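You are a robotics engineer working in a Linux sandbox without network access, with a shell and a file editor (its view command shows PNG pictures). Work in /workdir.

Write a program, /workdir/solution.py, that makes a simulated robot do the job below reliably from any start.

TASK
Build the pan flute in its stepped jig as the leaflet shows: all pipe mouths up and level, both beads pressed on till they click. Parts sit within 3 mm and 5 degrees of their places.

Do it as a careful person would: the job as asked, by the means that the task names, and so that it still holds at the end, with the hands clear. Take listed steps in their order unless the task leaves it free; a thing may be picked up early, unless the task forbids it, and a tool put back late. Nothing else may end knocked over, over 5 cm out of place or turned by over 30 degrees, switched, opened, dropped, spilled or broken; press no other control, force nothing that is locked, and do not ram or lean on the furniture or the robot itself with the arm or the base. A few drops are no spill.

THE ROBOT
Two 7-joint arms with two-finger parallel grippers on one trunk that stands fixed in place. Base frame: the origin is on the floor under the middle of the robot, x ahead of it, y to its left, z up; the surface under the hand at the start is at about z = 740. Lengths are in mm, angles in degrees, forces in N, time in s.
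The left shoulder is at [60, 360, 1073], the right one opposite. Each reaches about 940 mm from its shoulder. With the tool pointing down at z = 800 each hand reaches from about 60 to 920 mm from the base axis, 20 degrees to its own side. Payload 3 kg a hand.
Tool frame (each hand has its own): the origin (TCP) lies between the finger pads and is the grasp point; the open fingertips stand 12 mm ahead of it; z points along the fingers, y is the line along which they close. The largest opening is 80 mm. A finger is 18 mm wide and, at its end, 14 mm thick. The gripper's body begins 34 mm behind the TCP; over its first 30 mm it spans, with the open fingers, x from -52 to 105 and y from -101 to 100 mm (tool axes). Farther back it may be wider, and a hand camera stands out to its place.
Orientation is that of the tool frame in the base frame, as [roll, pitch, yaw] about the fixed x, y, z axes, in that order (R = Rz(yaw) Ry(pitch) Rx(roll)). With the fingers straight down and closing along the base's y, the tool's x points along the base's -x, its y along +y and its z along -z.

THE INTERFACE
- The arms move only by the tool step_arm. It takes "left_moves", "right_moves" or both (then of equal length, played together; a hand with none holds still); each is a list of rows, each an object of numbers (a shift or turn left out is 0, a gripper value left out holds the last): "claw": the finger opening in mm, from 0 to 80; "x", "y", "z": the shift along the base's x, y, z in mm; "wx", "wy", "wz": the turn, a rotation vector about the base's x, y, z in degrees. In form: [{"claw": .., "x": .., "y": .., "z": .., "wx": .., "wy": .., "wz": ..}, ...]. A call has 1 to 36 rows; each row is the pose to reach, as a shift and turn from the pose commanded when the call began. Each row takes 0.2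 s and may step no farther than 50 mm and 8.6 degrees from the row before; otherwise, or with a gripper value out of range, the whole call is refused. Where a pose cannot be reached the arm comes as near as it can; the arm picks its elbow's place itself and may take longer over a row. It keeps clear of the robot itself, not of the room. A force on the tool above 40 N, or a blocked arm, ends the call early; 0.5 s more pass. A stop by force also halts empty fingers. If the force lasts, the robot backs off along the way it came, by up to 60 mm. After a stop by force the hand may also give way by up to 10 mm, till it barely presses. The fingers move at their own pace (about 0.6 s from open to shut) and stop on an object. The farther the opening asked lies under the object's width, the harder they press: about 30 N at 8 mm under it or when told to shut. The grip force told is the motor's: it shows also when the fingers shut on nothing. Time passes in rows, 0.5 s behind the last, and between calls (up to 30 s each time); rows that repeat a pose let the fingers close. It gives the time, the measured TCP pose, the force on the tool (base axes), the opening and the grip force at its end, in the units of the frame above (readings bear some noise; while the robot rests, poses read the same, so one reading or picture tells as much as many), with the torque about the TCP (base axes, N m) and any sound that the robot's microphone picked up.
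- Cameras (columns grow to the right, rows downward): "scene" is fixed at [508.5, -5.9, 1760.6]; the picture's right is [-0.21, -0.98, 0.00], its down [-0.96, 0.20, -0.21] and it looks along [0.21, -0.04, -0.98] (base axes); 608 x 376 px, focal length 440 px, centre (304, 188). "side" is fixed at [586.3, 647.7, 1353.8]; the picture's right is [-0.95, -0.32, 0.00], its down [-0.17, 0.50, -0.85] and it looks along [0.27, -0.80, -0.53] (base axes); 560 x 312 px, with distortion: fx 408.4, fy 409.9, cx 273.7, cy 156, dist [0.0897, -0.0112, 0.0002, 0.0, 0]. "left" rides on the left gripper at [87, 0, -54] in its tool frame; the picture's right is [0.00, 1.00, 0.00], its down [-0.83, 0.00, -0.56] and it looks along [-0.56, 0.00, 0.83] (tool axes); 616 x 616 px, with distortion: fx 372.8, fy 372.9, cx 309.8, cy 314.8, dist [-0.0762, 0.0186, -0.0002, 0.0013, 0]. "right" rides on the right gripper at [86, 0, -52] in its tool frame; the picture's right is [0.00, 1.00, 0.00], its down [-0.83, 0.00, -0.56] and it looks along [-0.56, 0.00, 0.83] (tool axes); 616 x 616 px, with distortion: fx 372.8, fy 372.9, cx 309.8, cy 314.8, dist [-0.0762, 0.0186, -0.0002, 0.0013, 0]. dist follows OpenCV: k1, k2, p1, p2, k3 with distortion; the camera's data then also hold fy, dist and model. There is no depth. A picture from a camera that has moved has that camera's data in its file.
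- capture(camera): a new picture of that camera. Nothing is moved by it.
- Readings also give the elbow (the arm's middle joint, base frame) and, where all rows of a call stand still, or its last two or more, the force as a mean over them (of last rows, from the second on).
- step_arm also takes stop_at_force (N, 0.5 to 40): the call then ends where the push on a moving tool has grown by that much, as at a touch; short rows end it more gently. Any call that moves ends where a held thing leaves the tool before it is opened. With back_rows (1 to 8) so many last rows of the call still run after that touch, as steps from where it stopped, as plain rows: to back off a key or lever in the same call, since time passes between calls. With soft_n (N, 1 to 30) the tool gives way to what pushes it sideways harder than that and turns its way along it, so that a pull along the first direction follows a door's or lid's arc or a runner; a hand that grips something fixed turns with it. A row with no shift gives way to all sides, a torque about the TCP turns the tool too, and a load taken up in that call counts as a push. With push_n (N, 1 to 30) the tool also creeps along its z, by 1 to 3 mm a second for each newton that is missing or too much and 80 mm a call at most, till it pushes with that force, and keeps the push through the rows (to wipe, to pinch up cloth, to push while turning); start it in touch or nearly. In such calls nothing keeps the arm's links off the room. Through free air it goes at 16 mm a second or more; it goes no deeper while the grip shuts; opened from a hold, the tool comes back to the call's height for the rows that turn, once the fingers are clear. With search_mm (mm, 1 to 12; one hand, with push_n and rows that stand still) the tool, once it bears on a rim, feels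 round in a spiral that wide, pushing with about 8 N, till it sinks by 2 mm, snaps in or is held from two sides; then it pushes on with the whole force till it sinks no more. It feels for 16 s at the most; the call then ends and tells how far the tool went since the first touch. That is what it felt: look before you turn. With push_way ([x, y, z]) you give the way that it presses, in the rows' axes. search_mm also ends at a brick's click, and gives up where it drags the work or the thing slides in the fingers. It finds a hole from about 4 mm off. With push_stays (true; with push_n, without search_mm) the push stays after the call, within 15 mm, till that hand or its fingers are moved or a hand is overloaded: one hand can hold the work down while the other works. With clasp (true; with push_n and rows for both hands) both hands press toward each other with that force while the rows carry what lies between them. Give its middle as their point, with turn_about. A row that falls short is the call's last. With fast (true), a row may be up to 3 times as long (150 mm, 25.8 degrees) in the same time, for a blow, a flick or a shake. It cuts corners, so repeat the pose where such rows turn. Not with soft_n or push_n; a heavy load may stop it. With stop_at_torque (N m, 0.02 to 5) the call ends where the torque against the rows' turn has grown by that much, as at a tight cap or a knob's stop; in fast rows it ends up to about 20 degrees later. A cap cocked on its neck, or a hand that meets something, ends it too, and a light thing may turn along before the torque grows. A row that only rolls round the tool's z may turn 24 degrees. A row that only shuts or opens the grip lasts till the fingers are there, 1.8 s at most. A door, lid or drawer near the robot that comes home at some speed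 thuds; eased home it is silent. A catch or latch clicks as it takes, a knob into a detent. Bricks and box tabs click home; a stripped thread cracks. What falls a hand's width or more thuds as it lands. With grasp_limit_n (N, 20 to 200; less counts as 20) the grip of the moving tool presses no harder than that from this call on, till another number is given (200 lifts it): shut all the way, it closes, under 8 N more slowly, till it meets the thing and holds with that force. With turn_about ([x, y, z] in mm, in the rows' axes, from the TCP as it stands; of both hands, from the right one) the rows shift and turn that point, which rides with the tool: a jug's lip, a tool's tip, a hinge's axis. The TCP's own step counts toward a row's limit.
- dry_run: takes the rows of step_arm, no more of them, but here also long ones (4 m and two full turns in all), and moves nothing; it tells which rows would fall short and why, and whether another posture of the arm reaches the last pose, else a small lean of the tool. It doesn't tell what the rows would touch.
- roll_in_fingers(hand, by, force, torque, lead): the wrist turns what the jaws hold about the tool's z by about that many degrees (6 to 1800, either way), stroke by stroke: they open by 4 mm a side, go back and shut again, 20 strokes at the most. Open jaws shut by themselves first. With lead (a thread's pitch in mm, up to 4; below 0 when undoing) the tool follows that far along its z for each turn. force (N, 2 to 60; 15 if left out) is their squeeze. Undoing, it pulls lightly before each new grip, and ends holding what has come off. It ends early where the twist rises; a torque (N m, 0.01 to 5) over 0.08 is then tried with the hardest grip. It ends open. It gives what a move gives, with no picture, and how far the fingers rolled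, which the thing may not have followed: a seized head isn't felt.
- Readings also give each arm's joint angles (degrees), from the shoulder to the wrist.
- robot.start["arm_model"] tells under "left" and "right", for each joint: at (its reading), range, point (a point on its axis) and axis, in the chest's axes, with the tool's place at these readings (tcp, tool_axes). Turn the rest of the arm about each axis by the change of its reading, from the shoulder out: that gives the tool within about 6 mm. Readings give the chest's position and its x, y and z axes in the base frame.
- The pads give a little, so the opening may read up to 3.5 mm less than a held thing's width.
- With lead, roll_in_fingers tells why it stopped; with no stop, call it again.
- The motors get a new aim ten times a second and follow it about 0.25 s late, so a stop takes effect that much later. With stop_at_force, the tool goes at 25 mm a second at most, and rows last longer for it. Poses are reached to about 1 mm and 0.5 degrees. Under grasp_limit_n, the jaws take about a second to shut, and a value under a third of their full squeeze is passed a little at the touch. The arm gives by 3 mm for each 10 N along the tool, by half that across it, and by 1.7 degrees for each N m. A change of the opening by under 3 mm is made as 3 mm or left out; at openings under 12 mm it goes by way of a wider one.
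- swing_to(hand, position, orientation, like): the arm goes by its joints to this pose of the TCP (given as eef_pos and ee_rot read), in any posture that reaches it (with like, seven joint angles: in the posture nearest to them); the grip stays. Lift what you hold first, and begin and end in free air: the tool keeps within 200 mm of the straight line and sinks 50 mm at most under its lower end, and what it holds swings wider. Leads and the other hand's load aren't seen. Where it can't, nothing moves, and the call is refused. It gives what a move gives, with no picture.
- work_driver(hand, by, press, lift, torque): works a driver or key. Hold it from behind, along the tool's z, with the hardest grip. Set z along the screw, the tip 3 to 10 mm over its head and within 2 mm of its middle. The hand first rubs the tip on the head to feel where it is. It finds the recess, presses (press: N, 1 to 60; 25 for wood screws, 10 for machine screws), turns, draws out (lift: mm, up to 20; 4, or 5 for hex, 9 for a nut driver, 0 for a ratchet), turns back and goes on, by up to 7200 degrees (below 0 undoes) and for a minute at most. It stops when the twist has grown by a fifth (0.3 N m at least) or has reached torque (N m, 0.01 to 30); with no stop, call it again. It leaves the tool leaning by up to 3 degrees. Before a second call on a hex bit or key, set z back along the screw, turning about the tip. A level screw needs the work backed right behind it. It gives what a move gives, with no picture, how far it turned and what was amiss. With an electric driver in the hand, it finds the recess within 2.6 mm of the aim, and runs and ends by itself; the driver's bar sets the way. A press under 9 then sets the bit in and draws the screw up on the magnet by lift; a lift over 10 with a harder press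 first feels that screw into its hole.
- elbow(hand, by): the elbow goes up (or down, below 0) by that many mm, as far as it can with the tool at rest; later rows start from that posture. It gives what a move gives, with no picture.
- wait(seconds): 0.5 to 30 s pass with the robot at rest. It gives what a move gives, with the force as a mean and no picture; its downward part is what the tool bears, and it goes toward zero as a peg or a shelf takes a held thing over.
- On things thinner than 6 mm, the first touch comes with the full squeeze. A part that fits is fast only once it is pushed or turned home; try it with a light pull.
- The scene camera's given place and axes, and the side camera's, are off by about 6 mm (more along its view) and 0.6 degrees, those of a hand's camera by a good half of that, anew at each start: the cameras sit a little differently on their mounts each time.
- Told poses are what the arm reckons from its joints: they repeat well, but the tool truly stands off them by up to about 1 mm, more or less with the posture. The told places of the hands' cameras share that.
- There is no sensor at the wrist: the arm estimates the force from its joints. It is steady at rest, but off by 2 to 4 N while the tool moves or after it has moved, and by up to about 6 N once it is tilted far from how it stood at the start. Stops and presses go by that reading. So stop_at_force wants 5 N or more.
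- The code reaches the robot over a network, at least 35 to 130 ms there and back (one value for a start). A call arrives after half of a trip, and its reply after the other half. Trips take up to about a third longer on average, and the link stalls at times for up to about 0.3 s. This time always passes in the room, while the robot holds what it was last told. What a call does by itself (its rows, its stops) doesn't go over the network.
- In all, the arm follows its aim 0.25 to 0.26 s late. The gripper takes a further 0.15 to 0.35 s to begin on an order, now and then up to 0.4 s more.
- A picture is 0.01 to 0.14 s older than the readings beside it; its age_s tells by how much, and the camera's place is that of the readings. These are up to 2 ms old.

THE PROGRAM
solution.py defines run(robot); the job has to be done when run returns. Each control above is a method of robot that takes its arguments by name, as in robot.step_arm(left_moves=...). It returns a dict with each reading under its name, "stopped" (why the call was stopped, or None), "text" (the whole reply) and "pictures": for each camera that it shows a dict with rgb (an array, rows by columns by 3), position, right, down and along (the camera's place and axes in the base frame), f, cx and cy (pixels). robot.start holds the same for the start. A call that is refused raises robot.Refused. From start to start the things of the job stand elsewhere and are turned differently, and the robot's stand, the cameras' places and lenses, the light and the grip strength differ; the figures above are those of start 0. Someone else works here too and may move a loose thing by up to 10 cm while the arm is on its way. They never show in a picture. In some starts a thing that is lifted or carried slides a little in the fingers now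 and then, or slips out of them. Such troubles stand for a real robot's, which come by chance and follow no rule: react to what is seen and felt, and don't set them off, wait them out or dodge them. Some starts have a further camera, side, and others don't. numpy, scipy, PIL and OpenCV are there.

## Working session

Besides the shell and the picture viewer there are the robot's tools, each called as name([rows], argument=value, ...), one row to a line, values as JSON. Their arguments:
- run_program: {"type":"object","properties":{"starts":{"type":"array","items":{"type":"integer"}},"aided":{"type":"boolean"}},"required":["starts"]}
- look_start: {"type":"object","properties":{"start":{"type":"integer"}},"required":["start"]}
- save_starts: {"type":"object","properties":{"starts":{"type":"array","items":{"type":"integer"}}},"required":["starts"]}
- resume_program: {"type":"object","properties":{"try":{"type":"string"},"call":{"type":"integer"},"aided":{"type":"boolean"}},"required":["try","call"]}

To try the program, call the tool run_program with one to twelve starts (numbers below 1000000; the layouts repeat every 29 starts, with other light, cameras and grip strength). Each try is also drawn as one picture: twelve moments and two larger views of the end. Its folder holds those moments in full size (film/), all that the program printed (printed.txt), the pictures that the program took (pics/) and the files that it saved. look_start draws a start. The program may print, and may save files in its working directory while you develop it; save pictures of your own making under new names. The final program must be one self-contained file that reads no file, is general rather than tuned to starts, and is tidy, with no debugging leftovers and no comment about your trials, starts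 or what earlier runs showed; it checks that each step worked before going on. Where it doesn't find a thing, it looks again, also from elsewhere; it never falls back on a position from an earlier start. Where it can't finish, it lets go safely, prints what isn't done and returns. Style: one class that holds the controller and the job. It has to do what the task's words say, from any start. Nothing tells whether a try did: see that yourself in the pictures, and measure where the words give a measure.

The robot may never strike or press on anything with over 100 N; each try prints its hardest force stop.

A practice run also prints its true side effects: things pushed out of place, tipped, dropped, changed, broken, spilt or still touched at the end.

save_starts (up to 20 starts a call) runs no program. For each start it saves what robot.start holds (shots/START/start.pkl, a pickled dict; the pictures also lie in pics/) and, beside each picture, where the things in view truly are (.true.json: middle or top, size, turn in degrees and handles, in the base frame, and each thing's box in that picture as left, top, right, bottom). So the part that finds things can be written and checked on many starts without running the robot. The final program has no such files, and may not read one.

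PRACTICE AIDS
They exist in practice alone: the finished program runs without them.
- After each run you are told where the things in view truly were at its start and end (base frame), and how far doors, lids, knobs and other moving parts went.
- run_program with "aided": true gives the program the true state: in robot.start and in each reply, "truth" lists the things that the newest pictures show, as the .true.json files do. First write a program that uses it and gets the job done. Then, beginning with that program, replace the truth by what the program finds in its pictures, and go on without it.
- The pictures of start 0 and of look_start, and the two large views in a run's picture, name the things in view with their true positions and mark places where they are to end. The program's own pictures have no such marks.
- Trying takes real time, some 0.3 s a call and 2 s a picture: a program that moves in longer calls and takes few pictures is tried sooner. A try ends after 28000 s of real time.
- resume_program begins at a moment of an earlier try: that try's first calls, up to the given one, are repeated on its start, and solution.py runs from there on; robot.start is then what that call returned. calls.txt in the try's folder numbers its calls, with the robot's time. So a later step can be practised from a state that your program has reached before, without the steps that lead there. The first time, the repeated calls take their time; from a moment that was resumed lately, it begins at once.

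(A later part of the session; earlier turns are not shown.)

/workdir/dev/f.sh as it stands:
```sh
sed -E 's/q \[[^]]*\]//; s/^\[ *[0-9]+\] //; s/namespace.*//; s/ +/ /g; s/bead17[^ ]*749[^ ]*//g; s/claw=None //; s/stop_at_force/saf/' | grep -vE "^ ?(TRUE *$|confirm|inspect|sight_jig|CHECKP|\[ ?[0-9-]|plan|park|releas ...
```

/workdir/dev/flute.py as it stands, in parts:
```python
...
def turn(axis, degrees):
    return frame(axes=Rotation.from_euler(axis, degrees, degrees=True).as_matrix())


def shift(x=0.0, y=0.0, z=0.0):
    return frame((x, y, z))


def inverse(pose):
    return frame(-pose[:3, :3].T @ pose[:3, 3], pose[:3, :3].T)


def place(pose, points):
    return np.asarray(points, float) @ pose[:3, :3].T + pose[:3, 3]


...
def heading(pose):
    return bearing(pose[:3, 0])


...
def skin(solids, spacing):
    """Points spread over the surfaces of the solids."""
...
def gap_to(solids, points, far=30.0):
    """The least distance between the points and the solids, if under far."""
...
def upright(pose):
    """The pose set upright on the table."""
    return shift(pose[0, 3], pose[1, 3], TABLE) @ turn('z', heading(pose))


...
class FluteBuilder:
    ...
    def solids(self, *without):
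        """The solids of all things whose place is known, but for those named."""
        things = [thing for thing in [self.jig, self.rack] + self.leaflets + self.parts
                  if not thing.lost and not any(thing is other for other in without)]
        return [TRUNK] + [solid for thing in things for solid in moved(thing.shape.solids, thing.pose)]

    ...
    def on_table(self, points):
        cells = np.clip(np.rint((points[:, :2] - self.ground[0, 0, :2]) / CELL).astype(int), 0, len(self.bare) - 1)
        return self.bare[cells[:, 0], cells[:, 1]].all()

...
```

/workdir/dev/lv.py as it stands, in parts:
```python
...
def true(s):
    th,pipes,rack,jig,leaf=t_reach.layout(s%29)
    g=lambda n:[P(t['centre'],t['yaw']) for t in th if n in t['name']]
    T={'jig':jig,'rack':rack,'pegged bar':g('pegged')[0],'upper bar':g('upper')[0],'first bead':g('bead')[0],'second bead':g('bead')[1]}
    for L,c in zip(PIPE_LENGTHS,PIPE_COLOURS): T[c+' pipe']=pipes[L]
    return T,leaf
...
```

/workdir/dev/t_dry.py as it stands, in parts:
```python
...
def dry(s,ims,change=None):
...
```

run_program(starts=[418,419,420,421,422,423,424,425,426,427,428,429])

```text
start 418: the program ran to its end; ended at 551 s after 328 calls; force stops 0; side effects: none; picture: runs/027_start418/film.png
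truly, at the start (base frame, mm): pegged flute bar middle [701.0, -223.0, 767.0], turned 8.0 degrees; upper flute bar middle [751.0, -301.0, 747.0], turned 0.0 degrees; flute pipe middle [835.0, 148.0, 812.0], turned -90.0 degrees; flute pipe middle [685.0, 148.0, 805.0], turned -90.0 degrees; flute pipe middle [810.0, 192.0, 798.0], turned -90.0 degrees; flute pipe middle [710.0, 192.0, 795.0], turned -90.0 degrees; flute pipe middle [785.0, 148.0, 790.0], turned -90.0 degrees; flute pipe middle [735.0, 148.0, 785.0], turned -90.0 degrees; flute pipe middle [760.0, 192.0, 780.0], turned -90.0 degrees; locking bead middle [890.0, 74.0, 749.0], turned -28.0 degrees; locking bead middle [728.0, 21.0, 749.0], turned 154.0 degrees; teal gift box left front ear middle [663.0, 386.0, 741.0], turned to -0.0 degrees (shut 90.0, open 0.0); teal gift box left side middle [663.0, 483.0, 741.0], turned to -0.0 degrees (shut 90.0, open 0.0); teal gift box inner wall middle [765.0, 328.0, 741.0], turned to -0.0 degrees (shut 90.0, open 0.0); teal gift box wall top middle [765.0, 357.0, 741.0], turned to -0.0 degrees (shut 90.0, open 0.0); teal gift box front wall middle [765.0, 386.0, 741.0], turned to -0.0 degrees (shut 90.0, open 0.0)
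truly, at the end (base frame, mm): pegged flute bar middle [816.0, -35.0, 859.0], turned 90.0 degrees; upper flute bar middle [816.0, -35.0, 869.0], turned 90.0 degrees; flute pipe middle [816.0, 28.0, 828.0], turned -91.0 degrees; flute pipe middle [815.0, 7.0, 835.0], turned -90.0 degrees; flute pipe middle [815.0, -14.0, 841.0], turned -129.0 degrees; flute pipe middle [815.0, -35.0, 845.0], turned -50.0 degrees; flute pipe middle [815.0, -56.0, 850.0], turned -40.0 degrees; flute pipe middle [815.0, -77.0, 855.0], turned -20.0 degrees; flute pipe middle [816.0, -98.0, 859.0], turned -31.0 degrees; locking bead middle [816.0, 55.0, 885.0], turned 107.0 degrees; locking bead middle [815.0, -125.0, 885.0], turned -168.0 degrees
truly, parts that move: teal gift box left front ear turns from 90 (shut) to 0 (open) degrees: -0 at the start, -0 to -0 on the way, -0 at the end; teal gift box left side turns from 90 (shut) to 0 (open) degrees: -0 at the start, -0 to -0 on the way, -0 at the end; teal gift box inner wall turns from 90 (shut) to 0 (open) degrees: -0 at the start, -0 to -0 on the way, -0 at the end; teal gift box wall top turns from 90 (shut) to 0 (open) degrees: -0 at the start, -0 to -0 on the way, -0 at the end; teal gift box front wall turns from 90 (shut) to 0 (open) degrees: -0 at the start, -0 to -0 on the way, -0 at the end; teal gift box right front ear turns from 90 (shut) to 0 (open) degrees: -0 at the start, -0 to -0 on the way, -0 at the end
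rake t=96..213 left second bead
press t=499..510 first bead
The pan flute is built.
real 722 clock 551.1 clicks 2 leaflets 1

start 419: the program ran to its end; ended at 354 s after 217 calls; force stops 0; side effects: none; picture: runs/027_start419/film.png
truly, at the start (base frame, mm): pegged flute bar middle [685.0, -228.0, 767.0], turned 127.0 degrees; upper flute bar middle [746.0, -364.0, 747.0], turned 0.0 degrees; flute pipe middle [835.0, 48.0, 812.0], turned -90.0 degrees; flute pipe middle [685.0, 48.0, 805.0], turned -90.0 degrees; flute pipe middle [810.0, 92.0, 798.0], turned -90.0 degrees; flute pipe middle [710.0, 92.0, 795.0], turned -90.0 degrees; flute pipe middle [785.0, 48.0, 790.0], turned -90.0 degrees; flute pipe middle [735.0, 48.0, 785.0], turned -90.0 degrees; flute pipe middle [760.0, 92.0, 780.0], turned -90.0 degrees; locking bead middle [634.0, -20.0, 749.0], turned 98.0 degrees; locking bead middle [604.0, -372.0, 749.0], turned 107.0 degrees; teal gift box left front ear middle [663.0, 286.0, 741.0], turned to -0.0 degrees (shut 90.0, open 0.0); teal gift box left side middle [663.0, 383.0, 741.0], turned to -0.0 degrees (shut 90.0, open 0.0); teal gift box inner wall middle [765.0, 229.0, 741.0], turned to -0.0 degrees (shut 90.0, open 0.0); teal gift box wall top middle [765.0, 257.0, 741.0], turned to -0.0 degrees (shut 90.0, open 0.0); teal gift box front wall middle [765.0, 286.0, 741.0], turned to -0.0 degrees (shut 90.0, open 0.0)
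truly, at the end (base frame, mm): pegged flute bar middle [815.0, -135.0, 859.0], turned 90.0 degrees; upper flute bar middle [816.0, -136.0, 869.0], turned 90.0 degrees; flute pipe middle [815.0, -72.0, 828.0], turned -61.0 degrees; flute pipe middle [815.0, -93.0, 835.0], turned -70.0 degrees; flute pipe middle [815.0, -115.0, 842.0], turned -33.0 degrees; flute pipe middle [815.0, -135.0, 845.0], turned -89.0 degrees; flute pipe middle [815.0, -157.0, 850.0], turned 0.0 degrees; flute pipe middle [815.0, -177.0, 855.0], turned -89.0 degrees; flute pipe middle [815.0, -199.0, 860.0], turned -31.0 degrees; locking bead middle [815.0, -45.0, 885.0], turned 99.0 degrees; locking bead middle [816.0, -225.0, 885.0], turned 128.0 degrees
truly, parts that move: teal gift box left front ear turns from 90 (shut) to 0 (open) degrees: -0 at the start, -0 to -0 on the way, -0 at the end; teal gift box left side turns from 90 (shut) to 0 (open) degrees: -0 at the start, -0 to -0 on the way, -0 at the end; teal gift box inner wall turns from 90 (shut) to 0 (open) degrees: -0 at the start, -0 to -0 on the way, -0 at the end; teal gift box wall top turns from 90 (shut) to 0 (open) degrees: -0 at the start, -0 to -0 on the way, -0 at the end; teal gift box front wall turns from 90 (shut) to 0 (open) degrees: -0 at the start, -0 to -0 on the way, -0 at the end; teal gift box right front ear turns from 90 (shut) to 0 (open) degrees: -0 at the start, -0 to -0 on the way, -0 at the end
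The pan flute is built.
real 474 clock 354.1 clicks 2 leaflets 2

start 420: the program ran to its end; ended at 330 s after 216 calls; force stops 0; side effects: none; picture: runs/027_start420/film.png
truly, at the start (base frame, mm): pegged flute bar middle [350.0, 49.0, 767.0], turned -103.0 degrees; upper flute bar middle [510.0, 120.0, 747.0], turned -3.0 degrees; flute pipe middle [698.0, -85.0, 812.0], turned -180.0 degrees; flute pipe middle [698.0, 65.0, 805.0], turned 180.0 degrees; flute pipe middle [742.0, -60.0, 798.0], turned 180.0 degrees; flute pipe middle [742.0, 40.0, 795.0], turned 180.0 degrees; flute pipe middle [698.0, -35.0, 790.0], turned 180.0 degrees; flute pipe middle [698.0, 15.0, 785.0], turned 180.0 degrees; flute pipe middle [742.0, -10.0, 780.0], turned 180.0 degrees; locking bead middle [489.0, -177.0, 749.0], turned 57.0 degrees; locking bead middle [266.0, 106.0, 749.0], turned 45.0 degrees; leaflet middle [623.0, -324.0, 873.0], turned 176.0 degrees
truly, at the end (base frame, mm): pegged flute bar middle [516.0, -65.0, 859.0], turned 180.0 degrees; upper flute bar middle [516.0, -64.0, 869.0], turned -180.0 degrees; flute pipe middle [578.0, -64.0, 827.0], turned 169.0 degrees; flute pipe middle [557.0, -64.0, 835.0], turned 110.0 degrees; flute pipe middle [537.0, -65.0, 841.0], turned 121.0 degrees; flute pipe middle [516.0, -65.0, 845.0], turned 110.0 degrees; flute pipe middle [494.0, -65.0, 850.0], turned 120.0 degrees; flute pipe middle [474.0, -65.0, 855.0], turned 111.0 degrees; flute pipe middle [453.0, -65.0, 859.0], turned 124.0 degrees; locking bead middle [606.0, -65.0, 885.0], turned -14.0 degrees; locking bead middle [426.0, -65.0, 885.0], turned -26.0 degrees
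truly, parts that move: teal gift box inner wall turns from 90 (shut) to 0 (open) degrees: -0 at the start, -0 to -0 on the way, -0 at the end; teal gift box wall top turns from 90 (shut) to 0 (open) degrees: -0 at the start, -0 to -0 on the way, -0 at the end; teal gift box right front ear turns from 90 (shut) to 0 (open) degrees: -0 at the start, -0 to -0 on the way, -0 at the end; teal gift box front wall turns from 90 (shut) to 0 (open) degrees: -0 at the start, -0 to -0 on the way, -0 at the end; teal gift box left front ear turns from 90 (shut) to 0 (open) degrees: -0 at the start, -0 to -0 on the way, -0 at the end
The pan flute is built.
real 446 clock 329.9 clicks 2 leaflets 2

start 421: the program ran to its end; ended at 346 s after 220 calls; force stops 0; side effects: none; picture: runs/027_start421/film.png
truly, at the start (base frame, mm): pegged flute bar middle [454.0, 109.0, 767.0], turned -27.0 degrees; upper flute bar middle [298.0, -41.0, 747.0], turned -89.0 degrees; flute pipe middle [698.0, -85.0, 812.0], turned -180.0 degrees; flute pipe middle [698.0, 65.0, 805.0], turned 180.0 degrees; flute pipe middle [742.0, -60.0, 798.0], turned 180.0 degrees; flute pipe middle [742.0, 40.0, 795.0], turned 180.0 degrees; flute pipe middle [698.0, -35.0, 790.0], turned 180.0 degrees; flute pipe middle [698.0, 15.0, 785.0], turned 180.0 degrees; flute pipe middle [742.0, -10.0, 780.0], turned 180.0 degrees; locking bead middle [360.0, 4.0, 749.0], turned 71.0 degrees; locking bead middle [511.0, -146.0, 749.0], turned -46.0 degrees; leaflet middle [581.0, -322.0, 873.0], turned -169.0 degrees
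truly, at the end (base frame, mm): pegged flute bar middle [516.0, -64.0, 859.0], turned -180.0 degrees; upper flute bar middle [516.0, -64.0, 869.0], turned -180.0 degrees; flute pipe middle [578.0, -65.0, 828.0], turned 159.0 degrees; flute pipe middle [558.0, -65.0, 835.0], turned 111.0 degrees; flute pipe middle [536.0, -65.0, 842.0], turned 120.0 degrees; flute pipe middle [516.0, -65.0, 845.0], turned 110.0 degrees; flute pipe middle [494.0, -64.0, 850.0], turned 120.0 degrees; flute pipe middle [474.0, -65.0, 855.0], turned 111.0 degrees; flute pipe middle [453.0, -65.0, 860.0], turned 120.0 degrees; locking bead middle [426.0, -64.0, 885.0], turned 110.0 degrees; locking bead middle [606.0, -64.0, 885.0], turned 15.0 degrees
truly, parts that move: teal gift box inner wall turns from 90 (shut) to 0 (open) degrees: -0 at the start, -0 to -0 on the way, -0 at the end; teal gift box wall top turns from 90 (shut) to 0 (open) degrees: -0 at the start, -0 to -0 on the way, -0 at the end; teal gift box right front ear turns from 90 (shut) to 0 (open) degrees: -0 at the start, -0 to -0 on the way, -0 at the end; teal gift box front wall turns from 90 (shut) to 0 (open) degrees: -0 at the start, -0 to -0 on the way, -0 at the end; teal gift box left front ear turns from 90 (shut) to 0 (open) degrees: -0 at the start, -0 to -0 on the way, -0 at the end
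The pan flute is built.
real 480 clock 345.8 clicks 2 leaflets 2

start 422: the program ran to its end; ended at 516 s after 308 calls; force stops 0; side effects: none; picture: runs/027_start422/film.png
truly, at the start (base frame, mm): pegged flute bar middle [552.0, -92.0, 767.0], turned 95.0 degrees; upper flute bar middle [832.0, -342.0, 747.0], turned -153.0 degrees; flute pipe middle [785.0, 48.0, 812.0], turned -90.0 degrees; flute pipe middle [635.0, 48.0, 805.0], turned -90.0 degrees; flute pipe middle [760.0, 92.0, 798.0], turned -90.0 degrees; flute pipe middle [660.0, 92.0, 795.0], turned -90.0 degrees; flute pipe middle [735.0, 48.0, 790.0], turned -90.0 degrees; flute pipe middle [685.0, 48.0, 785.0], turned -90.0 degrees; flute pipe middle [710.0, 92.0, 780.0], turned -90.0 degrees; locking bead middle [721.0, 157.0, 749.0], turned -143.0 degrees; locking bead middle [651.0, -20.0, 749.0], turned -14.0 degrees; teal gift box left front ear middle [613.0, 286.0, 741.0], turned to -0.0 degrees (shut 90.0, open 0.0); teal gift box inner wall middle [715.0, 228.0, 741.0], turned to -0.0 degrees (shut 90.0, open 0.0); teal gift box wall top middle [715.0, 257.0, 741.0], turned to -0.0 degrees (shut 90.0, open 0.0); teal gift box front wall middle [715.0, 286.0, 741.0], turned to -0.0 degrees (shut 90.0, open 0.0); teal gift box left side middle [613.0, 383.0, 741.0], turned to -0.0 degrees (shut 90.0, open 0.0)
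truly, at the end (base frame, mm): pegged flute bar middle [766.0, -135.0, 859.0], turned 90.0 degrees; upper flute bar middle [766.0, -136.0, 869.0], turned -90.0 degrees; flute pipe middle [765.0, -72.0, 828.0], turned -51.0 degrees; flute pipe middle [765.0, -93.0, 835.0], turned -88.0 degrees; flute pipe middle [765.0, -114.0, 842.0], turned -39.0 degrees; flute pipe middle [765.0, -135.0, 845.0], turned -89.0 degrees; flute pipe middle [765.0, -156.0, 850.0], turned 11.0 degrees; flute pipe middle [765.0, -177.0, 855.0], turned -89.0 degrees; flute pipe middle [765.0, -198.0, 860.0], turned -80.0 degrees; locking bead middle [766.0, -45.0, 885.0], turned -117.0 degrees; locking bead middle [765.0, -225.0, 885.0], turned -54.0 degrees
truly, parts that move: teal gift box left front ear turns from 90 (shut) to 0 (open) degrees: -0 at the start, -0 to -0 on the way, -0 at the end; teal gift box inner wall turns from 90 (shut) to 0 (open) degrees: -0 at the start, -0 to -0 on the way, -0 at the end; teal gift box wall top turns from 90 (shut) to 0 (open) degrees: -0 at the start, -0 to -0 on the way, -0 at the end; teal gift box front wall turns from 90 (shut) to 0 (open) degrees: -0 at the start, -0 to -0 on the way, -0 at the end; teal gift box left side turns from 90 (shut) to 0 (open) degrees: -0 at the start, -0 to -0 on the way, -0 at the end; teal gift box right front ear turns from 90 (shut) to 0 (open) degrees: -0 at the start, -0 to -0 on the way, -0 at the end
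TROUBLE t=47 n=20 pegged bar : the pegged bar slipped out of the fingers
seek t=48..71 pegged bar
TROUBLE t=131 n=72 orange pipe : the orange pipe slipped out of the fingers
seek t=133..156 orange pipe
TROUBLE t=297 n=178 purple pipe : the purple pipe slipped out of the fingers
seek t=298..319 purple pipe
TROUBLE t=356 n=212 upper bar : the fingers missed the upper bar
seek t=358..377 upper bar
TROUBLE t=391 n=230 upper bar : the upper bar slipped out of the fingers
seek t=392..412 upper bar
The pan flute is built.
real 639 clock 516.1 clicks 2 leaflets 2

start 423: the program ran to its end; ended at 352 s after 227 calls; force stops 0; side effects: none; picture: runs/027_start423/film.png
truly, at the start (base frame, mm): pegged flute bar middle [726.0, -305.0, 767.0], turned 11.0 degrees; upper flute bar middle [770.0, -397.0, 747.0], turned -3.0 degrees; flute pipe middle [785.0, 48.0, 812.0], turned -90.0 degrees; flute pipe middle [635.0, 48.0, 805.0], turned -90.0 degrees; flute pipe middle [760.0, 92.0, 798.0], turned -90.0 degrees; flute pipe middle [660.0, 92.0, 795.0], turned -90.0 degrees; flute pipe middle [735.0, 48.0, 790.0], turned -90.0 degrees; flute pipe middle [685.0, 48.0, 785.0], turned -90.0 degrees; flute pipe middle [710.0, 92.0, 780.0], turned -90.0 degrees; locking bead middle [809.0, 128.0, 749.0], turned -161.0 degrees; locking bead middle [603.0, -221.0, 749.0], turned 88.0 degrees; teal gift box left front ear middle [613.0, 286.0, 741.0], turned to -0.0 degrees (shut 90.0, open 0.0); teal gift box inner wall middle [715.0, 229.0, 741.0], turned to -0.0 degrees (shut 90.0, open 0.0); teal gift box wall top middle [715.0, 257.0, 741.0], turned to -0.0 degrees (shut 90.0, open 0.0); teal gift box front wall middle [715.0, 286.0, 741.0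], turned to -0.0 degrees (shut 90.0, open 0.0); teal gift box left side middle [613.0, 383.0, 741.0], turned to -0.0 degrees (shut 90.0, open 0.0)
truly, at the end (base frame, mm): pegged flute bar middle [766.0, -135.0, 859.0], turned -90.0 degrees; upper flute bar middle [766.0, -135.0, 869.0], turned 90.0 degrees; flute pipe middle [765.0, -72.0, 828.0], turned -61.0 degrees; flute pipe middle [765.0, -92.0, 835.0], turned -79.0 degrees; flute pipe middle [765.0, -113.0, 842.0], turned -39.0 degrees; flute pipe middle [765.0, -135.0, 845.0], turned -89.0 degrees; flute pipe middle [765.0, -155.0, 850.0], turned 12.0 degrees; flute pipe middle [765.0, -177.0, 855.0], turned -89.0 degrees; flute pipe middle [766.0, -197.0, 859.0], turned -70.0 degrees; locking bead middle [766.0, -45.0, 885.0], turned 117.0 degrees; locking bead middle [766.0, -225.0, 885.0], turned 85.0 degrees
truly, parts that move: teal gift box left front ear turns from 90 (shut) to 0 (open) degrees: -0 at the start, -0 to -0 on the way, -0 at the end; teal gift box inner wall turns from 90 (shut) to 0 (open) degrees: -0 at the start, -0 to -0 on the way, -0 at the end; teal gift box wall top turns from 90 (shut) to 0 (open) degrees: -0 at the start, -0 to -0 on the way, -0 at the end; teal gift box front wall turns from 90 (shut) to 0 (open) degrees: -0 at the start, -0 to -0 on the way, -0 at the end; teal gift box left side turns from 90 (shut) to 0 (open) degrees: -0 at the start, -0 to -0 on the way, -0 at the end; teal gift box right front ear turns from 90 (shut) to 0 (open) degrees: -0 at the start, -0 to -0 on the way, -0 at the end
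The pan flute is built.
real 455 clock 351.9 clicks 2 leaflets 2

start 424: the program ran to its end; ended at 414 s after 232 calls; force stops 0; side effects: none; picture: runs/027_start424/film.png
truly, at the start (base frame, mm): pegged flute bar middle [713.0, -235.0, 767.0], turned 5.0 degrees; upper flute bar middle [752.0, -294.0, 747.0], turned 176.0 degrees; flute pipe middle [835.0, 148.0, 812.0], turned -90.0 degrees; flute pipe middle [685.0, 148.0, 805.0], turned -90.0 degrees; flute pipe middle [810.0, 192.0, 798.0], turned -90.0 degrees; flute pipe middle [710.0, 192.0, 795.0], turned -90.0 degrees; flute pipe middle [785.0, 148.0, 790.0], turned -90.0 degrees; flute pipe middle [735.0, 148.0, 785.0], turned -90.0 degrees; flute pipe middle [760.0, 192.0, 780.0], turned -90.0 degrees; locking bead middle [726.0, -143.0, 749.0], turned -145.0 degrees; locking bead middle [695.0, -51.0, 749.0], turned 28.0 degrees; teal gift box left front ear middle [663.0, 386.0, 741.0], turned to -0.0 degrees (shut 90.0, open 0.0); teal gift box left side middle [663.0, 483.0, 741.0], turned to -0.0 degrees (shut 90.0, open 0.0); teal gift box inner wall middle [765.0, 328.0, 741.0], turned to -0.0 degrees (shut 90.0, open 0.0); teal gift box wall top middle [765.0, 357.0, 741.0], turned to -0.0 degrees (shut 90.0, open 0.0); teal gift box front wall middle [765.0, 386.0, 741.0], turned to -0.0 degrees (shut 90.0, open 0.0)
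truly, at the end (base frame, mm): pegged flute bar middle [816.0, -35.0, 859.0], turned -90.0 degrees; upper flute bar middle [816.0, -35.0, 869.0], turned -90.0 degrees; flute pipe middle [815.0, 28.0, 828.0], turned -101.0 degrees; flute pipe middle [815.0, 7.0, 835.0], turned -90.0 degrees; flute pipe middle [816.0, -13.0, 842.0], turned -128.0 degrees; flute pipe middle [815.0, -35.0, 845.0], turned -49.0 degrees; flute pipe middle [816.0, -56.0, 850.0], turned -50.0 degrees; flute pipe middle [816.0, -77.0, 855.0], turned -19.0 degrees; flute pipe middle [816.0, -98.0, 859.0], turned -30.0 degrees; locking bead middle [816.0, -125.0, 885.0], turned -106.0 degrees; locking bead middle [816.0, 55.0, 885.0], turned 26.0 degrees
truly, parts that move: teal gift box left front ear turns from 90 (shut) to 0 (open) degrees: -0 at the start, -0 to -0 on the way, -0 at the end; teal gift box left side turns from 90 (shut) to 0 (open) degrees: -0 at the start, -0 to -0 on the way, -0 at the end; teal gift box inner wall turns from 90 (shut) to 0 (open) degrees: -0 at the start, -0 to -0 on the way, -0 at the end; teal gift box wall top turns from 90 (shut) to 0 (open) degrees: -0 at the start, -0 to -0 on the way, -0 at the end; teal gift box front wall turns from 90 (shut) to 0 (open) degrees: -0 at the start, -0 to -0 on the way, -0 at the end; teal gift box right front ear turns from 90 (shut) to 0 (open) degrees: -0 at the start, -0 to -0 on the way, -0 at the end
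The pan flute is built.
real 523 clock 414.5 clicks 2 leaflets 2

start 425: the program ran to its end; ended at 504 s after 324 calls; force stops 0; side effects: none; picture: runs/027_start425/film.png
truly, at the start (base frame, mm): pegged flute bar middle [715.0, -279.0, 767.0], turned 4.0 degrees; upper flute bar middle [714.0, -346.0, 747.0], turned -175.0 degrees; flute pipe middle [785.0, 98.0, 812.0], turned -90.0 degrees; flute pipe middle [635.0, 98.0, 805.0], turned -90.0 degrees; flute pipe middle [760.0, 142.0, 798.0], turned -90.0 degrees; flute pipe middle [660.0, 142.0, 795.0], turned -90.0 degrees; flute pipe middle [735.0, 98.0, 790.0], turned -90.0 degrees; flute pipe middle [685.0, 98.0, 785.0], turned -90.0 degrees; flute pipe middle [710.0, 142.0, 780.0], turned -90.0 degrees; locking bead middle [831.0, -67.0, 749.0], turned -100.0 degrees; locking bead middle [570.0, -95.0, 749.0], turned 168.0 degrees; teal gift box left front ear middle [613.0, 336.0, 741.0], turned to -0.0 degrees (shut 90.0, open 0.0); teal gift box wall top middle [715.0, 307.0, 741.0], turned to -0.0 degrees (shut 90.0, open 0.0); teal gift box left side middle [613.0, 433.0, 741.0], turned to -0.0 degrees (shut 90.0, open 0.0); teal gift box front wall middle [715.0, 336.0, 741.0], turned to -0.0 degrees (shut 90.0, open 0.0); teal gift box inner wall middle [715.0, 278.0, 741.0], turned to -0.0 degrees (shut 90.0, open 0.0)
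truly, at the end (base frame, mm): pegged flute bar middle [766.0, -85.0, 859.0], turned -90.0 degrees; upper flute bar middle [766.0, -85.0, 869.0], turned -90.0 degrees; flute pipe middle [765.0, -22.0, 828.0], turned -66.0 degrees; flute pipe middle [765.0, -43.0, 835.0], turned -100.0 degrees; flute pipe middle [765.0, -65.0, 842.0], turned -20.0 degrees; flute pipe middle [765.0, -86.0, 845.0], turned -100.0 degrees; flute pipe middle [765.0, -106.0, 850.0], turned 0.0 degrees; flute pipe middle [765.0, -127.0, 855.0], turned -89.0 degrees; flute pipe middle [765.0, -148.0, 860.0], turned -51.0 degrees; locking bead middle [766.0, -175.0, 885.0], turned -162.0 degrees; locking bead middle [766.0, 5.0, 885.0], turned 171.0 degrees
truly, parts that move: teal gift box left front ear turns from 90 (shut) to 0 (open) degrees: -0 at the start, -0 to -0 on the way, -0 at the end; teal gift box wall top turns from 90 (shut) to 0 (open) degrees: -0 at the start, -0 to -0 on the way, -0 at the end; teal gift box left side turns from 90 (shut) to 0 (open) degrees: -0 at the start, -0 to -0 on the way, -0 at the end; teal gift box front wall turns from 90 (shut) to 0 (open) degrees: -0 at the start, -0 to -0 on the way, -0 at the end; teal gift box inner wall turns from 90 (shut) to 0 (open) degrees: -0 at the start, -0 to -0 on the way, -0 at the end; teal gift box right front ear turns from 90 (shut) to 0 (open) degrees: -0 at the start, -0 to -0 on the way, -0 at the end
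rake t=77..196 right first bead
TROUBLE t=249 n=166 yellow pipe : the yellow pipe slipped out of the fingers
seek t=250..275 yellow pipe
The pan flute is built.
real 648 clock 503.5 clicks 2 leaflets 2

start 426: the program ran to its end; ended at 409 s after 242 calls; force stops 0; side effects: none; picture: runs/027_start426/film.png
truly, at the start (base frame, mm): pegged flute bar middle [654.0, -268.0, 767.0], turned -2.0 degrees; upper flute bar middle [701.0, -169.0, 747.0], turned 3.0 degrees; flute pipe middle [785.0, 198.0, 812.0], turned -90.0 degrees; flute pipe middle [635.0, 198.0, 805.0], turned -90.0 degrees; flute pipe middle [760.0, 242.0, 798.0], turned -90.0 degrees; flute pipe middle [660.0, 242.0, 795.0], turned -90.0 degrees; flute pipe middle [735.0, 198.0, 790.0], turned -90.0 degrees; flute pipe middle [685.0, 198.0, 785.0], turned -90.0 degrees; flute pipe middle [710.0, 242.0, 780.0], turned -90.0 degrees; locking bead middle [664.0, 120.0, 749.0], turned 74.0 degrees; locking bead middle [632.0, -8.0, 749.0], turned 120.0 degrees; teal gift box left front ear middle [613.0, 436.0, 741.0], turned to -0.0 degrees (shut 90.0, open 0.0); teal gift box inner wall middle [715.0, 378.0, 741.0], turned to -0.0 degrees (shut 90.0, open 0.0); teal gift box wall top middle [715.0, 407.0, 741.0], turned to -0.0 degrees (shut 90.0, open 0.0); teal gift box front wall middle [715.0, 436.0, 741.0], turned to -0.0 degrees (shut 90.0, open 0.0); teal gift box left side middle [613.0, 533.0, 741.0], turned to -0.0 degrees (shut 90.0, open 0.0)
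truly, at the end (base frame, mm): pegged flute bar middle [766.0, 15.0, 859.0], turned -90.0 degrees; upper flute bar middle [766.0, 16.0, 869.0], turned 90.0 degrees; flute pipe middle [765.0, 78.0, 828.0], turned -93.0 degrees; flute pipe middle [766.0, 57.0, 835.0], turned -111.0 degrees; flute pipe middle [765.0, 36.0, 842.0], turned -112.0 degrees; flute pipe middle [765.0, 15.0, 845.0], turned -111.0 degrees; flute pipe middle [765.0, -6.0, 850.0], turned -119.0 degrees; flute pipe middle [765.0, -27.0, 855.0], turned -113.0 degrees; flute pipe middle [765.0, -48.0, 860.0], turned -132.0 degrees; locking bead middle [766.0, 105.0, 885.0], turned 24.0 degrees; locking bead middle [766.0, -75.0, 885.0], turned 137.0 degrees
truly, parts that move: teal gift box left front ear turns from 90 (shut) to 0 (open) degrees: -0 at the start, -0 to -0 on the way, -0 at the end; teal gift box inner wall turns from 90 (shut) to 0 (open) degrees: -0 at the start, -0 to -0 on the way, -0 at the end; teal gift box wall top turns from 90 (shut) to 0 (open) degrees: -0 at the start, -0 to -0 on the way, -0 at the end; teal gift box front wall turns from 90 (shut) to 0 (open) degrees: -0 at the start, -0 to -0 on the way, -0 at the end; teal gift box left side turns from 90 (shut) to 0 (open) degrees: -0 at the start, -0 to -0 on the way, -0 at the end; teal gift box right front ear turns from 90 (shut) to 0 (open) degrees: -0 at the start, -0 to -0 on the way, -0 at the end
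TROUBLE t=63 n=26 pegged bar : the pegged bar is not where it was
seek t=65..85 pegged bar
The pan flute is built.
real 521 clock 409.0 clicks 2 leaflets 2

start 427: the program ran to its end; ended at 358 s after 228 calls; force stops 0; side effects: none; picture: runs/027_start427/film.png
truly, at the start (base frame, mm): pegged flute bar middle [308.0, -152.0, 767.0], turned 104.0 degrees; upper flute bar middle [425.0, 27.0, 747.0], turned -170.0 degrees; flute pipe middle [698.0, -185.0, 812.0], turned -180.0 degrees; flute pipe middle [698.0, -35.0, 805.0], turned 180.0 degrees; flute pipe middle [742.0, -160.0, 798.0], turned 180.0 degrees; flute pipe middle [742.0, -60.0, 795.0], turned 180.0 degrees; flute pipe middle [698.0, -135.0, 790.0], turned 180.0 degrees; flute pipe middle [698.0, -85.0, 785.0], turned 180.0 degrees; flute pipe middle [742.0, -110.0, 780.0], turned 180.0 degrees; locking bead middle [502.0, -46.0, 749.0], turned -105.0 degrees; locking bead middle [624.0, 9.0, 749.0], turned -22.0 degrees; leaflet middle [492.0, -425.0, 873.0], turned 178.0 degrees
truly, at the end (base frame, mm): pegged flute bar middle [515.0, -165.0, 859.0], turned -180.0 degrees; upper flute bar middle [515.0, -165.0, 869.0], turned -180.0 degrees; flute pipe middle [579.0, -165.0, 828.0], turned 160.0 degrees; flute pipe middle [558.0, -165.0, 835.0], turned 110.0 degrees; flute pipe middle [537.0, -165.0, 842.0], turned 131.0 degrees; flute pipe middle [516.0, -165.0, 845.0], turned 120.0 degrees; flute pipe middle [495.0, -165.0, 850.0], turned 120.0 degrees; flute pipe middle [474.0, -165.0, 855.0], turned 120.0 degrees; flute pipe middle [452.0, -165.0, 859.0], turned 121.0 degrees; locking bead middle [425.0, -165.0, 885.0], turned -172.0 degrees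; locking bead middle [605.0, -165.0, 885.0], turned -81.0 degrees; leaflet middle [492.0, -425.0, 873.0], turned 178.0 degrees
truly, parts that move: teal gift box inner wall turns from 90 (shut) to 0 (open) degrees: -0 at the start, -0 to -0 on the way, -0 at the end; teal gift box wall top turns from 90 (shut) to 0 (open) degrees: -0 at the start, -0 to -0 on the way, -0 at the end; teal gift box right front ear turns from 90 (shut) to 0 (open) degrees: -0 at the start, -0 to -0 on the way, -0 at the end; teal gift box front wall turns from 90 (shut) to 0 (open) degrees: -0 at the start, -0 to -0 on the way, -0 at the end; teal gift box left front ear turns from 90 (shut) to 0 (open) degrees: -0 at the start, -0 to -0 on the way, -0 at the end
The pan flute is built.
real 463 clock 357.9 clicks 2 leaflets 2

start 428: the program ran to its end; ended at 482 s after 299 calls; force stops 0; side effects: none; picture: runs/027_start428/film.png
truly, at the start (base frame, mm): pegged flute bar middle [575.0, 115.0, 767.0], turned 166.0 degrees; upper flute bar middle [331.0, -53.0, 747.0], turned -74.0 degrees; flute pipe middle [748.0, -35.0, 812.0], turned 180.0 degrees; flute pipe middle [748.0, 115.0, 805.0], turned 180.0 degrees; flute pipe middle [792.0, -10.0, 798.0], turned 180.0 degrees; flute pipe middle [792.0, 90.0, 795.0], turned 180.0 degrees; flute pipe middle [748.0, 15.0, 790.0], turned 180.0 degrees; flute pipe middle [748.0, 65.0, 785.0], turned 180.0 degrees; flute pipe middle [792.0, 40.0, 780.0], turned 180.0 degrees; locking bead middle [865.0, -14.0, 749.0], turned 14.0 degrees; locking bead middle [614.0, -121.0, 749.0], turned 94.0 degrees; leaflet middle [626.0, -255.0, 873.0], turned -177.0 degrees
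truly, at the end (base frame, mm): pegged flute bar middle [566.0, -15.0, 859.0], turned 0.0 degrees; upper flute bar middle [566.0, -15.0, 869.0], turned 0.0 degrees; flute pipe middle [628.0, -15.0, 828.0], turned 149.0 degrees; flute pipe middle [608.0, -15.0, 835.0], turned 143.0 degrees; flute pipe middle [587.0, -15.0, 842.0], turned 148.0 degrees; flute pipe middle [565.0, -15.0, 845.0], turned -120.0 degrees; flute pipe middle [544.0, -15.0, 850.0], turned -80.0 degrees; flute pipe middle [523.0, -15.0, 855.0], turned -111.0 degrees; flute pipe middle [502.0, -15.0, 860.0], turned -141.0 degrees; locking bead middle [656.0, -15.0, 885.0], turned 98.0 degrees; locking bead middle [476.0, -15.0, 885.0], turned 148.0 degrees
truly, parts that move: teal gift box inner wall turns from 90 (shut) to 0 (open) degrees: -0 at the start, -0 to -0 on the way, -0 at the end; teal gift box right front ear turns from 90 (shut) to 0 (open) degrees: -0 at the start, -0 to -0 on the way, -0 at the end; teal gift box wall top turns from 90 (shut) to 0 (open) degrees: -0 at the start, -0 to -0 on the way, -0 at the end; teal gift box front wall turns from 90 (shut) to 0 (open) degrees: -0 at the start, -0 to -0 on the way, -0 at the end; teal gift box left front ear turns from 90 (shut) to 0 (open) degrees: -0 at the start, -0 to -0 on the way, -0 at the end
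move_aside t=25..67 first bead
rake t=109..186 right second bead
The pan flute is built.
real 628 clock 481.7 clicks 2 leaflets 2

start 429: the program ran to its end; ended at 355 s after 226 calls; force stops 0; side effects: none; picture: runs/027_start429/film.png
truly, at the start (base frame, mm): pegged flute bar middle [579.0, 231.0, 767.0], turned -175.0 degrees; upper flute bar middle [351.0, 199.0, 747.0], turned -153.0 degrees; flute pipe middle [698.0, 15.0, 812.0], turned 180.0 degrees; flute pipe middle [698.0, 165.0, 805.0], turned 180.0 degrees; flute pipe middle [742.0, 40.0, 798.0], turned 180.0 degrees; flute pipe middle [742.0, 140.0, 795.0], turned 180.0 degrees; flute pipe middle [698.0, 65.0, 790.0], turned 180.0 degrees; flute pipe middle [698.0, 115.0, 785.0], turned 180.0 degrees; flute pipe middle [742.0, 90.0, 780.0], turned 180.0 degrees; locking bead middle [560.0, 156.0, 749.0], turned 159.0 degrees; locking bead middle [618.0, -67.0, 749.0], turned 73.0 degrees; leaflet middle [458.0, -231.0, 873.0], turned -179.0 degrees
truly, at the end (base frame, mm): pegged flute bar middle [516.0, 34.0, 859.0], turned 180.0 degrees; upper flute bar middle [516.0, 34.0, 869.0], turned -180.0 degrees; flute pipe middle [579.0, 34.0, 827.0], turned 110.0 degrees; flute pipe middle [558.0, 35.0, 835.0], turned -133.0 degrees; flute pipe middle [536.0, 34.0, 841.0], turned -119.0 degrees; flute pipe middle [516.0, 34.0, 845.0], turned -132.0 degrees; flute pipe middle [494.0, 34.0, 850.0], turned -152.0 degrees; flute pipe middle [473.0, 35.0, 855.0], turned -111.0 degrees; flute pipe middle [453.0, 34.0, 859.0], turned -120.0 degrees; locking bead middle [426.0, 34.0, 885.0], turned -161.0 degrees; locking bead middle [606.0, 34.0, 885.0], turned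 152.0 degrees
truly, parts that move: teal gift box inner wall turns from 90 (shut) to 0 (open) degrees: -0 at the start, -0 to -0 on the way, -0 at the end; teal gift box left front ear turns from 90 (shut) to 0 (open) degrees: -0 at the start, -0 to -0 on the way, -0 at the end; teal gift box wall top turns from 90 (shut) to 0 (open) degrees: -0 at the start, -0 to -0 on the way, -0 at the end; teal gift box front wall turns from 90 (shut) to 0 (open) degrees: -0 at the start, -0 to -0 on the way, -0 at the end; teal gift box right front ear turns from 90 (shut) to 0 (open) degrees: -0 at the start, -0 to -0 on the way, -0 at the end
The pan flute is built.
real 465 clock 355.0 clicks 2 leaflets 1
```

```bash
cd /workdir; grep -B3 "play!" runs/027_start422/log.txt runs/027_start425/log.txt -h | grep "play" | sh dev/f.sh 200 | sed 's/err \[[^]]*\]//'; n=$(grep -n "TROUBLE the fingers missed" runs/027_start422/log.txt | head -1 | cut -d: -f1); echo; sed -n "$((n-18)),$((n+1))p" runs/027_start422/log.txt | sh dev/f.sh 150| sed 's/err \[[^]]*\]//' | grep -v "RAISED\|look"; for r in 418 429 417 413; do grep -A2 "spot leaflet" runs/027_start$r/log.txt runs/026_start$r/log.txt -h 2>/dev/null | grep "fit\|False" | sh dev/f.sh 90; echo; done
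```

```text
 play r n=3 claw=0 t=45.2 at [549.6 -70.1 753.3]  F [1.0, -0.5, -0.4] gap 27.6 40.0 
 play! r n=5 t=46.9 at [549.4 -70.6 808.1] F [0.5, -1.3, -1.2] gap 0.0 {'stopped': 'stopped in row 5 (right hand): the held thing left the tool; the commanded pose is now the measured one', 'stopped i
 play r n=3 claw=0 t=130.2 at [634.4 47.5 849.4]  F [1.5, -0.4, -0.4] gap 15.8 39.9 
 play! r n=5 t=131.4 at [633.9 48. 894.8] F [1.0, 1.1, -0.7] gap 0.0 {'stopped': 'stopped in row 5 (right hand): the held thing left the tool; the commanded pose is now the measured one', 'stopped in 
 play r n=3 claw=0 t=295.2 at [709.7 92.2 800.3]  F [-0.1, -0.3, 0.1] gap 15.8 39.7 
 play! r n=5 t=296.8 at [709.2 91.6 850.7] F [0.6, -1.3, -0.2] gap 0.0 {'stopped': 'stopped in row 5 (right hand): the held thing left the tool; the commanded pose is now the measured one', 'stopped i
 play! r n=22 t=390.9 at [ 890.2 -348. 906.8] F [0.5, -0.8, 0.0] gap 0.0 {'stopped': 'stopped in row 5 (right hand): the held thing left the tool; the commanded pose is now the measured one', 'stopped
 play r n=3 claw=0 t=247.2 at [760.7 141.7 837.3]  F [-0.4, 0.6, 1.5] gap 16.0 30.0 
 play! r n=5 t=248.6 at [761.1 141.9 892.4] F [-1.0, 0.8, 0.0] gap 0.0 {'stopped': 'stopped in row 5 (right hand): the held thing left the tool; the commanded pose is now the measured one', 'stopped i

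pick upper bar 
travel right [ 793.5 -360.2 809.4] 37
 play r n=20 claw=37 t=349.3 at [ 793.2 -360. 809.1]  F [0.0, -0.3, -0.7] gap 36.6 0.0 
 fit upper bar [79] sup 1.00 n 288 at [ 831.6 -341.9 739. ] 27.3 d [ 0.78 -0.94 -1.38 0.04 -0.04 -0.04] 0.0s
 play r n=1 t=350.2 at [ 794.4 -361.1 800. ]  F [0.7, -0.2, 0.3] gap 36.6 0.1 
 play r n=10 {'saf': 8} t=352.7 at [ 794.3 -361. 752.7]  F [0.5, -0.8, 0.4] gap 36.6 0.1 
 fit upper bar [80] sup 0.08 n 174 at [ 832. -342.7 739.2] 26.8 d [ 0.37 -0.79 0.22 0.01 0. -0.52] 0.0s
 play r n=3 claw=0 t=354.4 at [ 794.4 -361.1 752.7]  F [0.3, -0.7, -0.1] gap 0.0 31.0 
 play r n=3 claw=37 t=355.9 at [ 794.4 -361.1 752.7]  F [0.3, -0.7, -0.1] gap 36.9 0.0 
TROUBLE the fingers missed the upper bar
 play r n=5 t=357.6 at [ 793.9 -361.1 808.1]  F [0.8, -0.5, -0.3] gap 36.9 0.1 
 fit whole [0, 1, 2, 3, 4] sup 0.91 n 426 at [1110.4 95.8 741.9] -103.3 d [-0. -0. 0. -0. 
spot -> False 2.2s

 fit whole [0, 1, 2, 3, 4] sup 0.99 n 344 at [ 456.8 -233.5 742.1] -178.7 d [ 0. 0. 0. -0.
spot -> False 3.0s

 fit whole [0, 1, 2, 3, 4] sup 0.98 n 409 at [1083.6 42.3 741.9] -92.7 d [-0. 0. 0. -0. 0.
 fit whole [0, 1, 2, 3, 4] sup 0.95 n 166 at [1135.6 563.6 740.4] -90.5 d [ 0. 0. 0. -0. 0

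 fit whole [0, 1, 2, 3, 4] sup 0.95 n 351 at [ 600.7 -260.2 742. ] -170.2 d [ 0. -0. 0. -0
 fit whole [0, 1, 2, 3, 4] sup 0.65 n 98 at [1051.5 -281.6 740.3] 179.6 d [-0. 0. 0. -0. -
```

```bash
cd /workdir; cat dev/t_dry.py; sed -n 1,22p dev/t_reach.py | cut -c1-200
```

```text
"""Runs the job's decisions with the handling stubbed out, on saved surveys."""
from t_survey import *
def dry(s,ims,change=None):
    b=FluteBuilder(types.SimpleNamespace(start=start(s),Refused=KeyError)); S=pickle.load(open(f'/workdir/dev/surveys/{s}.pkl','rb')); T,_=true(s)
    for t,p in zip([b.jig,b.rack]+b.parts,S['poses']): t.pose=T[t.name] if p is None else p; t.lost=False
    for p in S['leaflets']:
        l=make_fixture('leaflet',leaflet_shape(),[0]); l.pose=p; l.lost=False; b.leaflets.append(l)
    b.bare,b.ground,b.unseen=S['bare'],S['ground'],[]
    for a in b.arms: a.calibrated=a.parked=True
    if change: change(b)
    o=[]; t0=[time.time()]
    def say(x):
        dt=time.time()-t0[0]; t0[0]=time.time(); o.append(x+(f'({dt:.0f}s)' if dt>3 else ''))
    def J(p): return str(place(inverse(b.jig.pose),p[:3,3] if p.ndim==2 else p)[:2].round().astype(int).tolist()).replace(' ','')
    def pick(part,plan):
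        a=plan.arm; say(part.name[:3]+':'+desc(part,plan)); a.held,a.grip,a.width=part,inverse(plan.hold.pose),plan.hold.width
        b.readings[a.name+'_finger_gap']=a.width
        for x in b.arms: x.parked=x is not a
    def seat(a): a.held.pose=b.seat_of(a.held); a.held.clicked=True; a.held=None
    def set_down(a,places):
        part=a.held; tools=(np.reshape(places,(-1,1,4,4))@part.turns@inverse(a.grip)).reshape(-1,4,4)
        _,k=cheapest(a,shift(z=3)@tools,slant(tools),a.width+SPARE,b.solids(part),[30*UP]); goal=tools[k]@a.grip
        ims.append(top(b,f'{s} {part.name}',moved(part.shape.solids,goal))); say(f'->{J(goal)}lean{lean(goal):.0f}/{len(places)}')
        if part.kind=='bead' and lean(goal)>50: goal=shift(*middle(part,goal)[:2],TABLE)@turn('z',np.degrees(np.arctan2(goal[1,2],goal[0,2]))+90)@resting(part.shape,90)
        part.pose=goal; a.held=None
    def push(plan):
        say(f'p{plan.cost:.0f}'); plan.arm.aim=plan.tool
        for p in b.parts:
            if p.lost and p.kind=='bar': p.pose=shift(*(middle(p)+.55*plan.way)[:2],TABLE)@turn('z',heading(p.pose))
    rt=b.plan_raking
    def rake_target(a,bead):
        t=rt(a,bead); say(f'rake{J(bead.pose)}>'+''.join(map(J,t))+(' e%.1f'%b.effort(bead,shift(*t[-1][:2],TABLE)) if t else '')); return t
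    def seek(p): p.lost=False
    b.pick,b.seat,b.set_down,b.push,b.plan_raking,b.seek=pick,seat,set_down,push,rake_target,seek
    b.survey=lambda r:None; b.look=lambda a:None; b.inspect=lambda a,v:None; b.confirm=b.spot=lambda *a:True; b.rise=lambda *a:None
    t1=time.time(); b.build(); print(s,*o,'OK' if all(p.done for p in b.parts) else f'FAILED {b.trouble}',round(time.time()-t1),flush=True)
if __name__=='__main__':
    ims=[]
    for s in sys.argv[2:]: dry(int(s),ims)
    if ims: mont(ims,4,sys.argv[1],.7)
import sys;sys.path.insert(0,'dev')
from flute import *; from tl import *; import time
J,PB,UB,BD,RK,LF=jig_shape(),bar_shape(1),bar_shape(0),bead_shape(),rack_shape(),leaflet_shape()
found=pickle.load(open('dev/found.pkl','rb'))
def P(c,a,z=740): return shift(c[0],c[1],z)@turn('z',a)
def low(t): return 12*np.cos(np.radians(t))+9*abs(np.sin(np.radians(t)))
def plan(arms,cls,syms,src,dst,rises,g0,g1,obs,own):
    best=(np.inf,None)
    for arm in arms:
      for c,(G,gc) in cls.items():
        if gc>=best[0]: continue
        if gap_to(own,place(G,hand_skin(g0)[1]))<4: continue
        a=np.array([src@S@G for S in syms]); ca,ka=cheapest(arm,a,np.zeros(len(a)),g0,obs,best[0]-gc)
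        if ka is None: continue
        if dst is None: best=(gc+ca,(arm.name,c,round(heading(a[ka]@turn('y',180)))));continue
        b=np.array([shift(z=r)@dst@S@G for r in rises for S in syms]); cb,kb=cheapest(arm,b,np.repeat(np.array(rises)*.4,len(syms)),g1,obs,best[0]-gc-ca)
        if kb is None: continue
        best=(gc+ca+cb,(arm.name[0],c,rises[kb//len(syms)]))
    return f'{best[0]:.1f}{best[1]}'.replace(' ','').replace("'",'')
def layout(s):
    th=truth(s); pipes={int(t['size'][2]):P(t['centre'],0,745) for t in th if t['name']=='flute pipe'}
    yaw=[t['yaw'] for t in th if t['name']=='flute pipe'][0]
```

```bash
cd /workdir; cat > dev/t_mix.py <<'E'
"""Dry runs on layouts mixed from the known ones."""
from t_dry import *
def mixer(s,seed):
    def change(b):
        rng=np.random.default_rng(seed); side=abs(abs(heading(b.jig.pose))-90)<20
        pool=[T for T in (true(k)[0] for k in range(29)) if (abs(abs(heading(T['jig']))-90)<20)==side]
        loose=[b.parts[0]]+b.parts[8:]
        for p in loose: p.lost=True
        for p in loose:
            for k in range(500):
                T=pool[rng.integers(len(pool))]; name=p.name if p.kind=='bar' else ('first bead','second bead')[rng.integers(2)]
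                pose=upright(b.jig.pose@inverse(T['jig'])@T[name]); pose=shift(*rng.normal(0,15,2))@pose@turn('z',rng.normal(0,8))
                pts=place(pose,skin(p.shape.solids,4.))
                if gap_to(b.solids(),pts)>11 and b.on_table(pts) and min(norm((pose[:3,3]-a.points[0])[:2]) for a in b.arms)<900: break
            p.pose,p.lost=pose,False
        print(f'#{seed}',*[(p.pose[:2,3].round().astype(int).tolist()+[round(heading(p.pose))]*(p.kind=='bar')) for p in loose],end=' ')
    return change
if __name__=='__main__':
    for a in sys.argv[1:]:
        seed=int(a)
        try: dry(seed%29,[],mixer(seed%29,seed))
        except Exception as e: print('CRASH',repr(e),flush=True)
E
export OMP_NUM_THREADS=1 OPENBLAS_NUM_THREADS=1; (python dev/t_mix.py $(seq 1000 2 1086) > /tmp/mixa.txt 2>&1 & python dev/t_mix.py $(seq 1001 2 1086) > /tmp/mixb.txt 2>&1; wait); cat /tmp/mix[ab].txt | grep -c " OK "; cat /tmp/mix[ab].txt | grep -v " OK " | sed -E 's/(red|ora|yel|gre|tea|blu|pur):[^ ]* //g; s/( p[0-9]+)+/ p../g' | cut -c1-330
```

```text
84
CRASH FileNotFoundError(2, 'No such file or directory')
CRASH FileNotFoundError(2, 'No such file or directory')
CRASH FileNotFoundError(2, 'No such file or directory')
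```

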